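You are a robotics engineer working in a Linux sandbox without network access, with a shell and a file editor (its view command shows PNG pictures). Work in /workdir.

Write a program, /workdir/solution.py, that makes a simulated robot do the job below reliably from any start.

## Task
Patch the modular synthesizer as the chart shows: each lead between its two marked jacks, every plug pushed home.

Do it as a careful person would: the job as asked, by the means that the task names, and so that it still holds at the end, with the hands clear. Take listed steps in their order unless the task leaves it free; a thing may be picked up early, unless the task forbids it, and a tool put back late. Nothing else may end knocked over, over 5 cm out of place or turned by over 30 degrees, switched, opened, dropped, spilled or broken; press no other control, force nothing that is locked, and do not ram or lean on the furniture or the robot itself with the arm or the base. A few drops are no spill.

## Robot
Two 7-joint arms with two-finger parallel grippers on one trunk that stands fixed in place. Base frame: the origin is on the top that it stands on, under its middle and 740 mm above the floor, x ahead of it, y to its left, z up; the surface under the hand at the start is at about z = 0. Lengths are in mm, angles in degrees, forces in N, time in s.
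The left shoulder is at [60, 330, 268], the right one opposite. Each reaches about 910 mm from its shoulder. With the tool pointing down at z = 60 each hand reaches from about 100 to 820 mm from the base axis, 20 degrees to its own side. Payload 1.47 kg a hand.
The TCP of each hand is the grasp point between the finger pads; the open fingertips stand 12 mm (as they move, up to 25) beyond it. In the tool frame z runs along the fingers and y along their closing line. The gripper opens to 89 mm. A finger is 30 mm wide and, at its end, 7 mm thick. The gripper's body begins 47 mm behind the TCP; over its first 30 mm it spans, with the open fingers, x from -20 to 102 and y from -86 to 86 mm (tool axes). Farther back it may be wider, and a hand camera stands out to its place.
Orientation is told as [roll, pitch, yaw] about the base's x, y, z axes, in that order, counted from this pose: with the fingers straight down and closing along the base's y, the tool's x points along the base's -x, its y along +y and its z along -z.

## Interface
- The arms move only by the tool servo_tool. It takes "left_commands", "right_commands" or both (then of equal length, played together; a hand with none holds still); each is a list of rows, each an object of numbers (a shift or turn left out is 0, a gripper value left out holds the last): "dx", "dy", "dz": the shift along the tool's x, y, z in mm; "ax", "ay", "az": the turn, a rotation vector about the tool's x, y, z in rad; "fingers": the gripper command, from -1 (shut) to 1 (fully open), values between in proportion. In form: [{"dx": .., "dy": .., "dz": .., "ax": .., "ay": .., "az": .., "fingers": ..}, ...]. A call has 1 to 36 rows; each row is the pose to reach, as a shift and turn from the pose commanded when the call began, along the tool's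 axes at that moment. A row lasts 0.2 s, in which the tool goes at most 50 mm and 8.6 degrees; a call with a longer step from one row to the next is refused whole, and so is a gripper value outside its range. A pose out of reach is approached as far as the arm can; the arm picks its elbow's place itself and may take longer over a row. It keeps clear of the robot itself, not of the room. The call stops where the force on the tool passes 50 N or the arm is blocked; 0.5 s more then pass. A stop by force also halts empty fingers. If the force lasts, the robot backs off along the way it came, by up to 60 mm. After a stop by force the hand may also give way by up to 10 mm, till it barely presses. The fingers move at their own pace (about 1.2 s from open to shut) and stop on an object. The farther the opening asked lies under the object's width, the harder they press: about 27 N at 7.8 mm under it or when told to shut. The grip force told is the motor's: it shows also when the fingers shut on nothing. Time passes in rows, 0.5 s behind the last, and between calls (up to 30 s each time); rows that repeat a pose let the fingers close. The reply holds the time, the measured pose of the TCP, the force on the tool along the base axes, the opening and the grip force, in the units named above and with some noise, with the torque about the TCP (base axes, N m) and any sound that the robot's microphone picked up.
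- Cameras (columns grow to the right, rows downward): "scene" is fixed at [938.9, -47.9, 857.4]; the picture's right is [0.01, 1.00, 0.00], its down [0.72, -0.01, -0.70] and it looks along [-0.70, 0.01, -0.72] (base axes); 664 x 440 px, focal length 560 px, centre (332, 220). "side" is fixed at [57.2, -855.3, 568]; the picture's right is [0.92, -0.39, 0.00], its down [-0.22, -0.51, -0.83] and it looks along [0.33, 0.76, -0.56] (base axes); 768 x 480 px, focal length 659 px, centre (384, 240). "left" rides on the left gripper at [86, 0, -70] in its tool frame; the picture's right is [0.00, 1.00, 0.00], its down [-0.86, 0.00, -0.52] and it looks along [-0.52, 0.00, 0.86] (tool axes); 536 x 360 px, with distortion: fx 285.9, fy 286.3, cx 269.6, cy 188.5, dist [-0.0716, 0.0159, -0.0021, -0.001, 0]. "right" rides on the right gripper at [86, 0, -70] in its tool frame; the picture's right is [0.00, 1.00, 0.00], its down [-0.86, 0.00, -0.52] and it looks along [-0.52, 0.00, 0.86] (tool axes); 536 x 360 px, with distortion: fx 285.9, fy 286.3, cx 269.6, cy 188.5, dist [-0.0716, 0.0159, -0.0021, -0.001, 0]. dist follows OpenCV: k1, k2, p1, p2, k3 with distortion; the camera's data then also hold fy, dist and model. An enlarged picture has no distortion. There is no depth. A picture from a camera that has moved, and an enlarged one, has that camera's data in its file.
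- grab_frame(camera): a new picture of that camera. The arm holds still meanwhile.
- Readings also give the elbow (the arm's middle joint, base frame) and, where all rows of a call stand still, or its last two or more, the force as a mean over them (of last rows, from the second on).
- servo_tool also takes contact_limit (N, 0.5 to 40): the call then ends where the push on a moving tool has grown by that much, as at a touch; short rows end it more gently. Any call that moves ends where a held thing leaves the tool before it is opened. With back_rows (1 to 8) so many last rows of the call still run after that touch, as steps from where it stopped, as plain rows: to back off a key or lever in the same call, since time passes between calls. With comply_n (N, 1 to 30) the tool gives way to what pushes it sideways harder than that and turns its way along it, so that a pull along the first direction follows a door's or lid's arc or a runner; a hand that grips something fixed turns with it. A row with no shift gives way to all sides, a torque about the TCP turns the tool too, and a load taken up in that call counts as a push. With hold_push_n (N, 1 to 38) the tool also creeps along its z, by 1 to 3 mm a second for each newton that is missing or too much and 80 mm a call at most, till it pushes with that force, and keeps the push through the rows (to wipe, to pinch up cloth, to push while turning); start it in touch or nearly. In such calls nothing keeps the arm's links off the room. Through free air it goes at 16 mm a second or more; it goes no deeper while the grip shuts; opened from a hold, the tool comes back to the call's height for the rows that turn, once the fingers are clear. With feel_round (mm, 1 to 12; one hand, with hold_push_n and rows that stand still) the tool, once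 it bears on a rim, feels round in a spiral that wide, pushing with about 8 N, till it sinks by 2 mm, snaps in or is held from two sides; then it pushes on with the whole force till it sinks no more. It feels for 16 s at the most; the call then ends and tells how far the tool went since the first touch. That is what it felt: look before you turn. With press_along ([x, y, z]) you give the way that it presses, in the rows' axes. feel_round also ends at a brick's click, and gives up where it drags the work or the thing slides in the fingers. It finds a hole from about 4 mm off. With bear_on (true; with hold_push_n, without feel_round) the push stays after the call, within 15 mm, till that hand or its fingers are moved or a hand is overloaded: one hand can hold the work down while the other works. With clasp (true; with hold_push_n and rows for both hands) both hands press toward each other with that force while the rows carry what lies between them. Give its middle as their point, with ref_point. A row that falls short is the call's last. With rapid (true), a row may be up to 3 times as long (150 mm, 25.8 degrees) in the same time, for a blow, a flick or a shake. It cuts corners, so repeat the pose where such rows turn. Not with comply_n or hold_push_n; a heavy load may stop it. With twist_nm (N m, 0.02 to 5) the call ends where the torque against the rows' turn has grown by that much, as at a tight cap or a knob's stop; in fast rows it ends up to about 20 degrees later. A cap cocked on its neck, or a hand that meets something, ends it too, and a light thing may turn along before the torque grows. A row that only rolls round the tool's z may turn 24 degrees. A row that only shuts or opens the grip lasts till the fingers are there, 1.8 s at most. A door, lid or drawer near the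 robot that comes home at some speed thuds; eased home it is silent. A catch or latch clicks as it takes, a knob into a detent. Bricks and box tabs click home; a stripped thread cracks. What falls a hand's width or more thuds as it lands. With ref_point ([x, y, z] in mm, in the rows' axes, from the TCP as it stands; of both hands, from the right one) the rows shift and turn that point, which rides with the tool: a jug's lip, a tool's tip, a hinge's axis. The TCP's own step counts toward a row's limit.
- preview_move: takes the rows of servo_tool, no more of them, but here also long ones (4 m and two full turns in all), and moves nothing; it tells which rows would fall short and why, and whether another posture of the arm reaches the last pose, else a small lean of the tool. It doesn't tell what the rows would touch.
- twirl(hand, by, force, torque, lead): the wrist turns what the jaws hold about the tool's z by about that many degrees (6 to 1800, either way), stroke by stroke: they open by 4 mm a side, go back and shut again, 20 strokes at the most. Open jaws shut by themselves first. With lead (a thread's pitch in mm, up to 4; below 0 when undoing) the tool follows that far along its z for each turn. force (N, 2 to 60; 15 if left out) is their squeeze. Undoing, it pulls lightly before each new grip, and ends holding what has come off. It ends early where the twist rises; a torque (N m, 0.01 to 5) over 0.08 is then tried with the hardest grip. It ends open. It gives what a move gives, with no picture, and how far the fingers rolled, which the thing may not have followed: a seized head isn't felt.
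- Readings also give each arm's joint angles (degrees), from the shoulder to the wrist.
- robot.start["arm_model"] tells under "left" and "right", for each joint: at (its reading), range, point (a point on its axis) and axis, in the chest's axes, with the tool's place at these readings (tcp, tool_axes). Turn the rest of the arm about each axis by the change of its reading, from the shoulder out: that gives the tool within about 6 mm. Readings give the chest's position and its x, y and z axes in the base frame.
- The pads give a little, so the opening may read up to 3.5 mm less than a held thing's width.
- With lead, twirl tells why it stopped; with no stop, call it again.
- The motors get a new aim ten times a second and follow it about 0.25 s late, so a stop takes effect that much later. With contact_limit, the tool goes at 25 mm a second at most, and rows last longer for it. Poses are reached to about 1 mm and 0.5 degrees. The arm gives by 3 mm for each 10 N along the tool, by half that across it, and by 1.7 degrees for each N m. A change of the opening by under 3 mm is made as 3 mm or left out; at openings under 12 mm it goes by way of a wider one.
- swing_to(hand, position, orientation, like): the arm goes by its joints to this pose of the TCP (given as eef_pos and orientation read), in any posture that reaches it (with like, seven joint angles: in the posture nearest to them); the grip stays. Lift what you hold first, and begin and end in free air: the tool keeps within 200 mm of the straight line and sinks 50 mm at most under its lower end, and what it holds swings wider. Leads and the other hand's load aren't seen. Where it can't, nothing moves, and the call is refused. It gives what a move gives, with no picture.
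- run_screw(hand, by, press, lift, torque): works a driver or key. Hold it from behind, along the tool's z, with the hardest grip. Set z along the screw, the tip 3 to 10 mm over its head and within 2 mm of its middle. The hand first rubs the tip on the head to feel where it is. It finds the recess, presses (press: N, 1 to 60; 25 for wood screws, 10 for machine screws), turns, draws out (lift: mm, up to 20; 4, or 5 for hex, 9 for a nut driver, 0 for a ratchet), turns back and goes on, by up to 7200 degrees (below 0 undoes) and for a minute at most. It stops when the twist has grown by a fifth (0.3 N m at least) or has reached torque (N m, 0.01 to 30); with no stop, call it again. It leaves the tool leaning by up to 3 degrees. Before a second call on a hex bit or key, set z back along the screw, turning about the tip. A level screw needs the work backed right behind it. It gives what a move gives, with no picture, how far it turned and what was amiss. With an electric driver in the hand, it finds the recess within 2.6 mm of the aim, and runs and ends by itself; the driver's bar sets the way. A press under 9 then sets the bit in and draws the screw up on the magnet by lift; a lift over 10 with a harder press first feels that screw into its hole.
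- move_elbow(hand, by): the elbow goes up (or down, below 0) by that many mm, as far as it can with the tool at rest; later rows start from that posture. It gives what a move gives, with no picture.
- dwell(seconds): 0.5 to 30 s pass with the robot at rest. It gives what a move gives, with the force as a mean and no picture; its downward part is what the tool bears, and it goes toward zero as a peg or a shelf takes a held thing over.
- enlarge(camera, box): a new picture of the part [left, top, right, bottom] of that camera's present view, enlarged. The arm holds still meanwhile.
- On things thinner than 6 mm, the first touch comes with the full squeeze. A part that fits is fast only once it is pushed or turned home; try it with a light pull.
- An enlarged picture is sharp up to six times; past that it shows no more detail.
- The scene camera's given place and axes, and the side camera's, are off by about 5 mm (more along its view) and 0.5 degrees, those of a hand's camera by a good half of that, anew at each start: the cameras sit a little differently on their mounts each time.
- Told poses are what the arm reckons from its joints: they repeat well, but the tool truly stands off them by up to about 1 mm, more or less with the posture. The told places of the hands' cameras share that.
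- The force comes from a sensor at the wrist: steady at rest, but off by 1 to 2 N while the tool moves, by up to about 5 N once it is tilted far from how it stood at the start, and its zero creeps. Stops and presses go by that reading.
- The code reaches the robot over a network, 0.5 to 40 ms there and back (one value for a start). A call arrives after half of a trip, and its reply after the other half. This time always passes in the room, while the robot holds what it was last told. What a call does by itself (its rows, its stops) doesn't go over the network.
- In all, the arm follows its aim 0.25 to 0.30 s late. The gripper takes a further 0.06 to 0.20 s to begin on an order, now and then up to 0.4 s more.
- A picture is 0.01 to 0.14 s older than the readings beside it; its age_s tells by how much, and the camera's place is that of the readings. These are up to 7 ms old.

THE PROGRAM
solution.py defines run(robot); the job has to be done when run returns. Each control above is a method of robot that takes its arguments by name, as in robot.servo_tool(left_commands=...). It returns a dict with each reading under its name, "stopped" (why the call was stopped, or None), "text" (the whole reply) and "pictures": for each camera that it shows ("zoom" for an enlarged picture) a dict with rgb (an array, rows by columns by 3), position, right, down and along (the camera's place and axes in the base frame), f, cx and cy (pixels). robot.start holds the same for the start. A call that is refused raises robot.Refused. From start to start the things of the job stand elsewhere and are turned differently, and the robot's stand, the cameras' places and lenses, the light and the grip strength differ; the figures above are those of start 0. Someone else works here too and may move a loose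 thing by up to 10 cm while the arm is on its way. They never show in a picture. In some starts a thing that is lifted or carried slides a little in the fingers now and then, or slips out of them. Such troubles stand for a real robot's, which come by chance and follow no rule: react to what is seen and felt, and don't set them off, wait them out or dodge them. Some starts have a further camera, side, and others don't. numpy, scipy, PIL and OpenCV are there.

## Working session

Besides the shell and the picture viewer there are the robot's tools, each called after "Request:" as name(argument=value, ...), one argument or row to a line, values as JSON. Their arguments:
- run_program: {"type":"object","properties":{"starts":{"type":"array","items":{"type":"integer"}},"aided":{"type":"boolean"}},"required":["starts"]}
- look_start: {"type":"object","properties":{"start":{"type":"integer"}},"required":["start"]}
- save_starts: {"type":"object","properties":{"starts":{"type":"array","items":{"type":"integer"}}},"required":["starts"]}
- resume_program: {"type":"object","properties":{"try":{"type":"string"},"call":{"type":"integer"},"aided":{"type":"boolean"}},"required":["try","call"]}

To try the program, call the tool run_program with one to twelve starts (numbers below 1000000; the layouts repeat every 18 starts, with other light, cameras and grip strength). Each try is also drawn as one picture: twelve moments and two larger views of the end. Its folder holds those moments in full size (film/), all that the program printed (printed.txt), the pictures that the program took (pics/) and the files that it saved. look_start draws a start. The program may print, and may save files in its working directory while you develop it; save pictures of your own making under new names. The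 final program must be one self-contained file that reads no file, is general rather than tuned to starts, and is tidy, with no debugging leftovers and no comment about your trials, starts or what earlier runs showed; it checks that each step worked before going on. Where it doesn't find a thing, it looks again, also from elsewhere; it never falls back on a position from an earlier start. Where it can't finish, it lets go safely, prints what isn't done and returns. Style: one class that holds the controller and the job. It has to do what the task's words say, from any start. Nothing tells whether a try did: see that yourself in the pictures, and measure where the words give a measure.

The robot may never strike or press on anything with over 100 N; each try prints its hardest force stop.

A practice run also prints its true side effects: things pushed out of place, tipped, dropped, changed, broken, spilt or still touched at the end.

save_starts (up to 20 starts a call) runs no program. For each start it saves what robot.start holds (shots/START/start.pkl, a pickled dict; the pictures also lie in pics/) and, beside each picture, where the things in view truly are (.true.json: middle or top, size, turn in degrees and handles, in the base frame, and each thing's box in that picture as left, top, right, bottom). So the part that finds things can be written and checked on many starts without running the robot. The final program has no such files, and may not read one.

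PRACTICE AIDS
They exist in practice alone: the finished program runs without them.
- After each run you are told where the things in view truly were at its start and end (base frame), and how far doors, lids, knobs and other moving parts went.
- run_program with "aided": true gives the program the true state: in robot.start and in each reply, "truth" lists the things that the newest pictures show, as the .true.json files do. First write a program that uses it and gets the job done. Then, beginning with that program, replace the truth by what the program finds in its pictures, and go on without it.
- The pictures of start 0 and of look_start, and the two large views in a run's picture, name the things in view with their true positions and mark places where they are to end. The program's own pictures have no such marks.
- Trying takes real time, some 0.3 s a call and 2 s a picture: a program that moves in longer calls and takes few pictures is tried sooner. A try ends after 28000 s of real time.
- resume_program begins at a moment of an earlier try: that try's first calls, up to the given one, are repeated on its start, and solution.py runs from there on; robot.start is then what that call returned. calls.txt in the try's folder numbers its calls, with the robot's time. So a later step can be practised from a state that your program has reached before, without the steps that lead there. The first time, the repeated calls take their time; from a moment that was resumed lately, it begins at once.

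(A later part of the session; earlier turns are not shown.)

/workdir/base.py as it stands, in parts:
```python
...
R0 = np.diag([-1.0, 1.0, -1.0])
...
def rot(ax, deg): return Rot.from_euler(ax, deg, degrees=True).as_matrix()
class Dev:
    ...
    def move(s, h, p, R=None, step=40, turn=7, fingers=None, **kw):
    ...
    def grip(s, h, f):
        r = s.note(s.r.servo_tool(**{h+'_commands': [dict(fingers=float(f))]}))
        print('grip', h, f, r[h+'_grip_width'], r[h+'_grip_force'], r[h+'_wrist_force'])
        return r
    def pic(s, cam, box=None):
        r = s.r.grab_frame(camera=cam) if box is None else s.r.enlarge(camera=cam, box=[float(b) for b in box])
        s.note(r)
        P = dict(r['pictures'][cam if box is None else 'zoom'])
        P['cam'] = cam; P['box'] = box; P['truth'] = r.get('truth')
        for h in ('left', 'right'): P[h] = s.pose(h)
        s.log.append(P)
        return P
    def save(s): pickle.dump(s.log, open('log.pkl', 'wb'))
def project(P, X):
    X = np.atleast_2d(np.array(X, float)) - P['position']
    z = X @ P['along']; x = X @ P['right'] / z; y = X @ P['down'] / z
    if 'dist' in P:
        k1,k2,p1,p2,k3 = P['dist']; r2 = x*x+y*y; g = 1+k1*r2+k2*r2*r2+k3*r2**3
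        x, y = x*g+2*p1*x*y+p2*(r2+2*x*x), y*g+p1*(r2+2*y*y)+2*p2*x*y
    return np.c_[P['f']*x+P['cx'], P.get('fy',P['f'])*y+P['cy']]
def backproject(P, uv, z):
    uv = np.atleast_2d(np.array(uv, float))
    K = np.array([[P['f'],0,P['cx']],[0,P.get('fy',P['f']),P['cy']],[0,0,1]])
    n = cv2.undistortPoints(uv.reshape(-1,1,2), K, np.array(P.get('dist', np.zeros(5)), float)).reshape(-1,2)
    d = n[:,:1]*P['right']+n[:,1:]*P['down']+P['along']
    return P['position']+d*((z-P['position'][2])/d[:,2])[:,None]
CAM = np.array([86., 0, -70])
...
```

```bash
cd /workdir; ls -R runs/002_start0; cat runs/002_start0/printed.txt | cut -c1-300 | head -50; cat runs/002_start0/calls.txt | cut -c1-200
```

```text
runs/002_start0:
calls.txt
film
film.png
log.pkl
pics
printed.txt
solution.py

runs/002_start0/film:
00_0s.png
01_0s.png
02_6s.png
03_6s.png
04_6s.png
05_6s.png
06_10s.png
07_10s.png
08_10s.png
09_10s.png
10_10s.png
11_10s.png

runs/002_start0/pics:
000_left.json
000_left.png
000_right.json
000_right.png
000_scene.json
000_scene.png
000_side.json
000_side.png
003_left.json
003_left.png
004_zoom.json
004_zoom.png
005_zoom.json
005_zoom.png
006_zoom.json
006_zoom.png
010_left.json
010_left.png
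011_zoom.json
011_zoom.png
013_left.json
013_left.png
014_scene.json
014_scene.png
['stopped', 'text', 't', 'left_eef_pos', 'left_orientation', 'left_wrist_force', 'left_torque', 'left_grip_width', 'left_grip_force', 'left_joint angles', 'left_elbow', 'right_eef_pos', 'right_orientation', 'right_wrist_force', 'right_torque', 'right_grip_width', 'right_grip_force', 'right_joint ang
move right [ 330 -330  300] -> [ 330.  -330.1  299.6] ang err 0.22 None F [0.3, 0.2, -0.5] w 88.8 J [61.4, -59.5, -37.3, 138.0, -31.7, 94.5, -142.7] t 1.2
t: 1.2
left_eef_pos: [374.2, 115.1, 307.6]
left_orientation: [0.0, 0.0, 0.0]
left_wrist_force: [-0.1, -0.2, -0.1]
left_torque: [0.02, -0.02, 0.01]
left_grip_width: 88.8
left_grip_force: 0.0
left_joint angles: [50.9, -19.8, -14.1, 123.1, -4.9, 76.2, -141.1]
left_elbow: [37.0, 377.9, 560.9]
right_eef_pos: [330.0, -330.1, 299.6]
right_orientation: [0.1, -0.2, 0.0]
right_wrist_force: [0.3, 0.2, -0.5]
right_torque: [-0.04, 0.05, 0.0]
right_grip_width: 88.8
right_grip_force: 0.1
right_joint angles: [61.4, -59.5, -37.3, 138.0, -31.7, 94.5, -142.7]
right_elbow: [-23.1, -547.8, 453.1]
right joints allow a turn about the tool's z of: [360.0, -90.0]
chest position: [-0.2, -0.2, 267.9]
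chest axes: [[1.0, -0.0001, 0.0], [0.0001, 1.0, 0.0], [0.0, 0.0, 1.0]]
['stopped', 'text', 't', 'left_eef_pos', 'left_orientation', 'left_wrist_force', 'left_torque', 'left_grip_width', 'left_grip_force', 'left_joint angles', 'left_elbow', 'right_eef_pos', 'right_orientation', 'right_wrist_force', 'right_torque', 'right_grip_width', 'right_grip_force', 'right_joint ang
move left [327.3 -30.  225.6] -> [326.7 -30.1 225.3] ang err 0.28 None F [-0.8, 0.0, 0.3] w 88.8 J [53.2, 14.1, -12.1, 100.7, 22.7, 90.2, -144.3] t 2.8
0.5747554302215576
{'position': array([288.5, -29.3, 328.8]), 'right': (array([ 330.1, -330.2,  299.6]), array([[-1.,  0.,  0.],
       [ 0.,  1.,  0.],
       [ 0.,  0., -1.]])), 'down': array([ 1.0e+00, -2.3e-03,  5.0e-04]), 'along': array([ 5.0e-04, -5.3e-03, -1.0e+00]), 'f': 285.9, 'cx': 269.6, 'cy': 188.5, 'fy': 286.3, 'dist': array([-0.0716,  0.0159, -0.0021, -0.001 ,  0.    ]), 'model': 'radial', 'age_s': 0.025, 'cam': 'left', 'box': None, 'l
       [ 4.48338349e-03,  9.99989641e-01, -7.86070216e-04],
       [ 5.16533329e-01, -2.98892991e-03, -8.56261868e-01]]))}
{'position': array([288.6, -29.3, 328.8]), 'right': (array([ 330.1, -330.2,  299.6]), array([[-1.,  0.,  0.],
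       [ 0.,  1.,  0.],
       [ 0.,  0., -1.]])), 'down': array([ 1.0e+00, -2.2e-03,  6.0e-04]), 'along': array([ 6.0e-04, -5.4e-03, -1.0e+00]), 'f': 263.5, 'cx': 268.5, 'cy': 185.7, 'age_s': 0.035, 'cam': 'left', 'box': [0, 0, 536, 360], 'left': (array([326.7, -30.1, 225.3]), array([[-8.56255347e-01,  3.43291885e-03, -5.
       [ 4.48338349e-03,  9.99989641e-01, -7.86070216e-04],
       [ 5.16533329e-01, -2.98892991e-03, -8.56261868e-01]]))} (357, 536, 3)
{'position': array([288.7, -29.2, 328.9]), 'right': (array([ 330.1, -330.2,  299.6]), array([[-1.,  0.,  0.],
       [ 0.,  1.,  0.],
       [ 0.,  0., -1.]])), 'down': array([ 1.e+00, -2.e-03,  9.e-04]), 'along': array([ 9.0e-04, -5.7e-03, -1.0e+00]), 'f': 632.9, 'cx': 266.8, 'cy': 197.4, 'age_s': 0.022, 'cam': 'left', 'box': [200, 100, 340, 260], 'left': (array([326.7, -30.1, 225.3]), array([[-8.56255347e-01,  3.43291885e-03, -5
       [ 4.48338349e-03,  9.99989641e-01, -7.86070216e-04],
       [ 5.16533329e-01, -2.98892991e-03, -8.56261868e-01]]))} (357, 536, 3)
{'position': array([288.7, -29.2, 329. ]), 'right': (array([ 330.1, -330.2,  299.6]), array([[-1.,  0.,  0.],
       [ 0.,  1.,  0.],
       [ 0.,  0., -1.]])), 'down': array([ 1.    , -0.0019,  0.001 ]), 'along': array([ 0.001 , -0.0058, -1.    ]), 'f': 1698.9, 'cx': 265.5, 'cy': 348.1, 'age_s': 0.032, 'cam': 'left', 'box': [240, 130, 300, 190], 'left': (array([326.7, -30.1, 225.3]), array([[-8.56255347e-01,  3.43291885e-03, -5.1
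       [ 4.48338349e-03,  9.99989641e-01, -7.86070216e-04],
       [ 5.16533329e-01, -2.98892991e-03, -8.56261868e-01]]))} (357, 536, 3)
move left [297.3 373.  195.6] -> [297.3 372.3 197.2] ang err 0.22 None F [-0.4, 0.0, 0.3] w 88.8 J [31.8, -19.2, -35.6, 137.4, -10.7, 90.4, -176.1] t 6.4
move left [297.3 373.   95.6] -> [297.1 373.6  96.3] ang err 0.14 None F [-0.4, -0.1, 0.7] w 88.8 J [58.9, -11.9, -65.9, 145.7, -13.3, 71.5, -175.5] t 8.3
grip left -0.66 15.6 0.1 [-0.3, -0.4, 0.7]
1 1.2 s servo_tool
2 2.8 s servo_tool
3 2.8 s grab_frame
4 2.9 s enlarge
5 2.9 s enlarge
6 2.9 s enlarge
7 6.4 s servo_tool
8 8.3 s servo_tool
9 8.3 s grab_frame
10 8.3 s enlarge
11 10.0 s servo_tool
12 10.0 s grab_frame
13 10.0 s grab_frame
```

View /workdir/runs/002_start0/film.png

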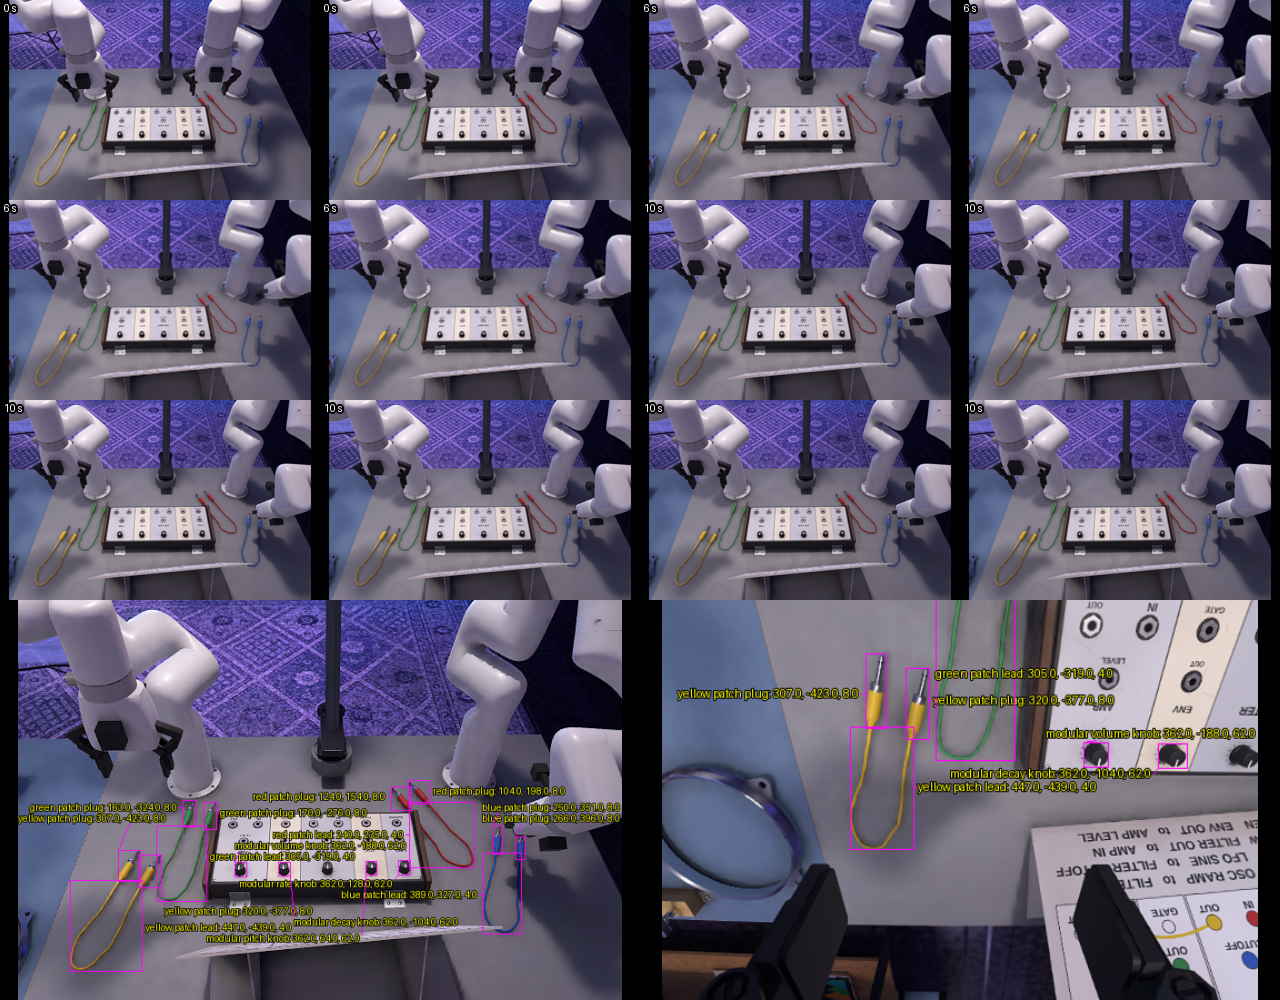

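```bash
cd /workdir; cat > mont.py <<'EOF'
import sys
from PIL import Image, ImageDraw
out, cols = sys.argv[1], int(sys.argv[2]); fs = sys.argv[3:]
ims=[Image.open(f).convert('RGB') for f in fs]
w=max(i.width for i in ims); h=max(i.height for i in ims)
W=Image.new('RGB',(w*cols,h*((len(ims)+cols-1)//cols)))
for k,(i,f) in enumerate(zip(ims,fs)):
    ImageDraw.Draw(i).text((3,3),f.split('/')[-1],fill=(255,255,0))
    W.paste(i,((k%cols)*w,(k//cols)*h))
W.save(out)
EOF
P=runs/002_start0/pics; python3 mont.py v/a.png 3 $P/003_left.png $P/005_zoom.png $P/006_zoom.png $P/010_left.png $P/011_zoom.png $P/013_left.png $P/014_scene.png
```

```text
(no output)
```

View /workdir/v/a.png

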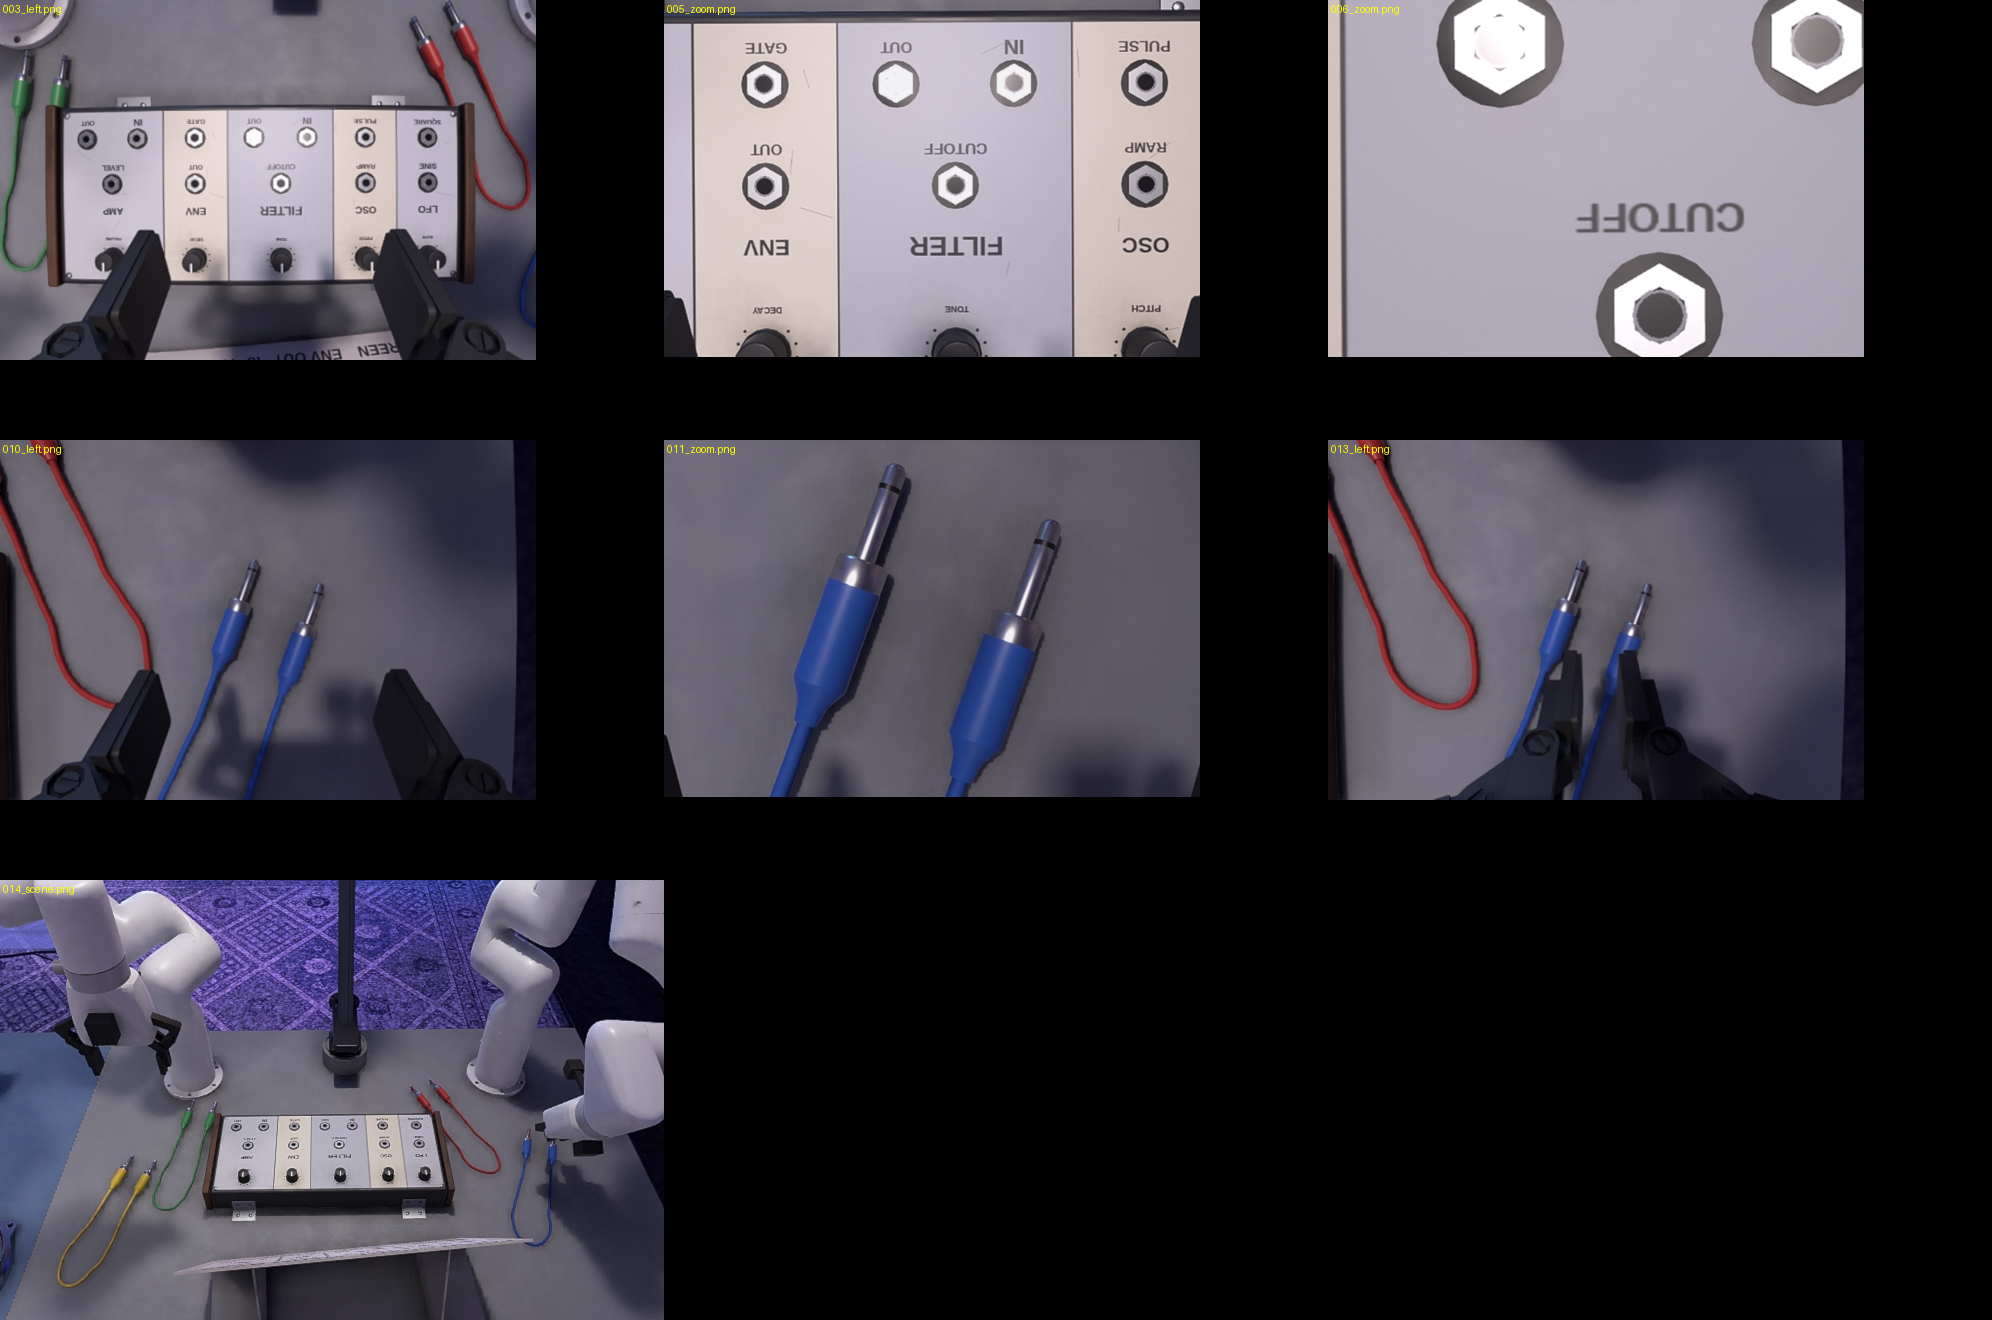

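```bash
cd /workdir; sed -i "s/for h in ('left', 'right'): P\[h\] = s.pose(h)/for h in ('left', 'right'): P[h+'_pose'] = s.pose(h)/" base.py
cat > m1.py <<'EOF'
from base import *
import json
from PIL import Image
def load(f):
    P={k:(np.array(v) if isinstance(v,list) else v) for k,v in json.load(open(f+'.json')).items()}
    P['rgb']=np.array(Image.open(f+'.png').convert('RGB')); return P
def ortho(P,x0,x1,y0,y1,z,s):
    xs=np.arange(x1,x0,-1/s); ys=np.arange(y1,y0,-1/s)
    X,Y=np.meshgrid(xs,ys,indexing='ij')
    uv=project(P,np.c_[X.ravel(),Y.ravel(),np.full(X.size,z)]).reshape(*X.shape,2).astype(np.float32)
    return cv2.remap(P['rgb'],uv[...,0],uv[...,1],cv2.INTER_CUBIC)
if __name__=='__main__':
    P=load('runs/002_start0/pics/003_left')
    print(backproject(P,[[87,139],[137,138],[195,138],[254,137],[307,137],[365,137],[428,137],[112,184],[195,184],[281,183],[365,183],[428,182]],54).round(1))
    print(backproject(P,[[46,106],[474,102],[48,286],[476,285]],54).round(1))
    print(backproject(P,[[194,262],[282,262]],72).round(1))
    P=load('runs/002_start0/pics/011_zoom')
    print(P['position'],P['f'])
    X=backproject(P,[[232,23],[198,122],[189,146],[154,245],[139,285],[165,139],[214,154],[199,110],[217,116]],7.5); print(X.round(1), np.linalg.norm(np.diff(X,axis=0),axis=1))
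EOF
python3 m1.py
cat > exp.py <<'EOF'
def look(pos, target, up):
    a = np.array(target,float)-pos; a/=np.linalg.norm(a)
    r = np.cross(a, up); r/=np.linalg.norm(r); dn = np.cross(a, r)
    Ct = np.array([[0,1,0],[-0.856,0,-0.517],[-0.517,0,0.856]]).T
    R = np.c_[r,dn,a] @ np.linalg.inv(Ct)
    R = Rot.from_matrix(R).as_matrix()
    return np.array(pos,float)-R@CAM, R
def run(robot):
    d = Dev(robot)
    d.move('left', [300, 100, 200], R0)
    R = rot('z',90)@rot('y',-58.8)@R0
    p = np.array([300,-350,300.])-R@CAM
    rows = d.rows('right', p, R)
    print(robot.preview_move(right_commands=rows[:36])['text'])
    d.move('right', p, R)
    d.pic('right')
    d.pic('right',[140,40,400,300])
    d.grip('left', -0.66)
    d.pic('right',[140,40,400,300])
    d.pic('right',[200,170,330,290])
    d.move('left', [300, 100, 200], rot('z',-90)@R0)
    d.pic('right',[140,40,400,300])
    d.pic('right',[200,170,330,290])
    d.grip('left', -0.2)
    d.pic('right',[140,40,400,300])
    d.grip('left', 1)
    d.pic('right',[140,40,400,300])
    d.pic('scene')
    d.save()
EOF
cat base.py exp.py > solution.py
```

```text
[[ 239.5 -211.6   54. ]
 [ 239.1 -160.3   54. ]
 [ 239.7 -102.8   54. ]
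 [ 239.1  -45.7   54. ]
 [ 239.2    5.4   54. ]
 [ 239.1   61.9   54. ]
 [ 238.7  125.    54. ]
 [ 284.  -185.7   54. ]
 [ 284.2 -102.8   54. ]
 [ 283.4  -19.8   54. ]
 [ 283.6   61.6   54. ]
 [ 282.8  124.6   54. ]]
[[ 205.6 -255.7   54. ]
 [ 203.3  173.5   54. ]
 [ 387.2 -255.1   54. ]
 [ 386.2  176.2   54. ]]
[[355.3 -99.5  72. ]
 [355.  -19.6  72. ]]
[259.1 373.8 199.6] 674.3
[[212.4 363.6   7.5]
 [240.7 353.9   7.5]
 [247.5 351.4   7.5]
 [275.7 341.5   7.5]
 [287.1 337.2   7.5]
 [245.5 344.5   7.5]
 [249.8 358.5   7.5]
 [237.2 354.2   7.5]
 [238.9 359.3   7.5]] [29.82752112  7.30367303 29.91970223 12.17220775 42.25552507 14.60434057
 13.24707209  5.40726303]
```

Request:
run_program(
  starts=[0],
)

```text
start 0: the program ran to its end; ended at 12 s after 16 calls; force stops 0; side effects: none; picture: runs/003_start0/film.png
truly, at the start (base frame, mm): red patch lead middle [240.0, 235.0, 4.0]; red patch plug middle [104.0, 198.0, 8.0], turned -65.0 degrees; red patch plug middle [124.0, 154.0, 8.0], turned -65.0 degrees; blue patch lead middle [389.0, 327.0, 4.0]; blue patch plug middle [266.0, 396.0, 8.0], turned -110.0 degrees; blue patch plug middle [250.0, 351.0, 8.0], turned -110.0 degrees; yellow patch lead middle [447.0, -439.0, 4.0]; yellow patch plug middle [320.0, -377.0, 8.0], turned -106.0 degrees; yellow patch plug middle [307.0, -423.0, 8.0], turned -106.0 degrees; green patch lead middle [305.0, -319.0, 4.0]; green patch plug middle [170.0, -276.0, 8.0], turned -98.0 degrees; green patch plug middle [163.0, -324.0, 8.0], turned -98.0 degrees; modular rate knob middle [362.0, 128.0, 62.0], turned to 135.0 degrees (shut 0.0, open 270.0); modular pitch knob middle [362.0, 64.0, 62.0], turned to 135.0 degrees (shut 0.0, open 270.0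); modular volume knob middle [362.0, -188.0, 62.0], turned to 135.0 degrees (shut 0.0, open 270.0); modular tone knob middle [362.0, -20.0, 62.0], turned to 135.0 degrees (shut 0.0, open 270.0)
truly, at the end (base frame, mm): red patch lead middle [240.0, 235.0, 4.0]; red patch plug middle [104.0, 198.0, 8.0], turned -65.0 degrees; red patch plug middle [124.0, 154.0, 8.0], turned -65.0 degrees; blue patch lead middle [389.0, 327.0, 4.0]; blue patch plug middle [266.0, 396.0, 8.0], turned -110.0 degrees; blue patch plug middle [250.0, 351.0, 8.0], turned -110.0 degrees; yellow patch lead middle [447.0, -439.0, 4.0]; yellow patch plug middle [320.0, -377.0, 8.0], turned -106.0 degrees; yellow patch plug middle [307.0, -423.0, 8.0], turned -106.0 degrees; green patch lead middle [305.0, -319.0, 4.0]; green patch plug middle [170.0, -276.0, 8.0], turned -98.0 degrees; green patch plug middle [163.0, -324.0, 8.0], turned -98.0 degrees; modular rate knob middle [362.0, 128.0, 62.0], turned to 135.0 degrees (shut 0.0, open 270.0); modular pitch knob middle [362.0, 64.0, 62.0], turned to 135.0 degrees (shut 0.0, open 270.0); modular tone knob middle [362.0, -20.0, 62.0], turned to 135.0 degrees (shut 0.0, open 270.0); modular decay knob middle [362.0, -104.0, 62.0], turned to 135.0 degrees (shut 0.0, open 270.0)
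truly, parts that move: modular rate knob turns from 0 (shut) to 270 (open) degrees: 135 at the start, 135 to 135 on the way, 135 at the end; modular pitch knob turns from 0 (shut) to 270 (open) degrees: 135 at the start, 135 to 135 on the way, 135 at the end; modular volume knob turns from 0 (shut) to 270 (open) degrees: 135 at the start, 135 to 135 on the way, 135 at the end; modular tone knob turns from 0 (shut) to 270 (open) degrees: 135 at the start, 135 to 135 on the way, 135 at the end; modular decay knob turns from 0 (shut) to 270 (open) degrees: 135 at the start, 135 to 135 on the way, 135 at the end
move left [300 100 200] -> [300.1 100.  199.7] ang err 0.14 None F [-0.1, -0.2, 0.0] w 88.8 J [52.8, -25.5, -8.4, 146.0, -4.3, 59.3, -132.5] t 1.4
right hand would fall short: row 12, 13, 14, 15 (row 12: joint 2, 7 at its end (1 is at the shoulder); short by 8.0 mm and 8.0 degrees; another posture of the arm reaches the last pose)
move right [ 300.  -245.6  337.3] -> [ 326.9 -242.3  330. ] ang err 29.05 None F [-0.2, 0.3, -0.6] w 88.8 J [92.3, -115.8, -40.8, 148.1, -49.3, 93.1, -175.3] t 4.3
grip left -0.66 14.4 0.1 [0.0, -0.4, 0.2]
move left [300 100 200] -> [300.1  99.7 199.5] ang err 0.30 None F [0.0, -0.1, 0.4] w 14.4 J [129.0, -74.8, -60.6, 140.0, -57.6, 96.1, -175.0] t 9.3
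grip left -0.2 35.5 0.0 [0.2, -0.1, -0.1]
grip left 1 88.8 0.0 [0.1, -0.1, 0.1]
```

```bash
cd /workdir; P=runs/003_start0/pics; python3 mont.py v/a.png 3 $(ls $P/*.png | grep -v 000_)
```

```text
(no output)
```

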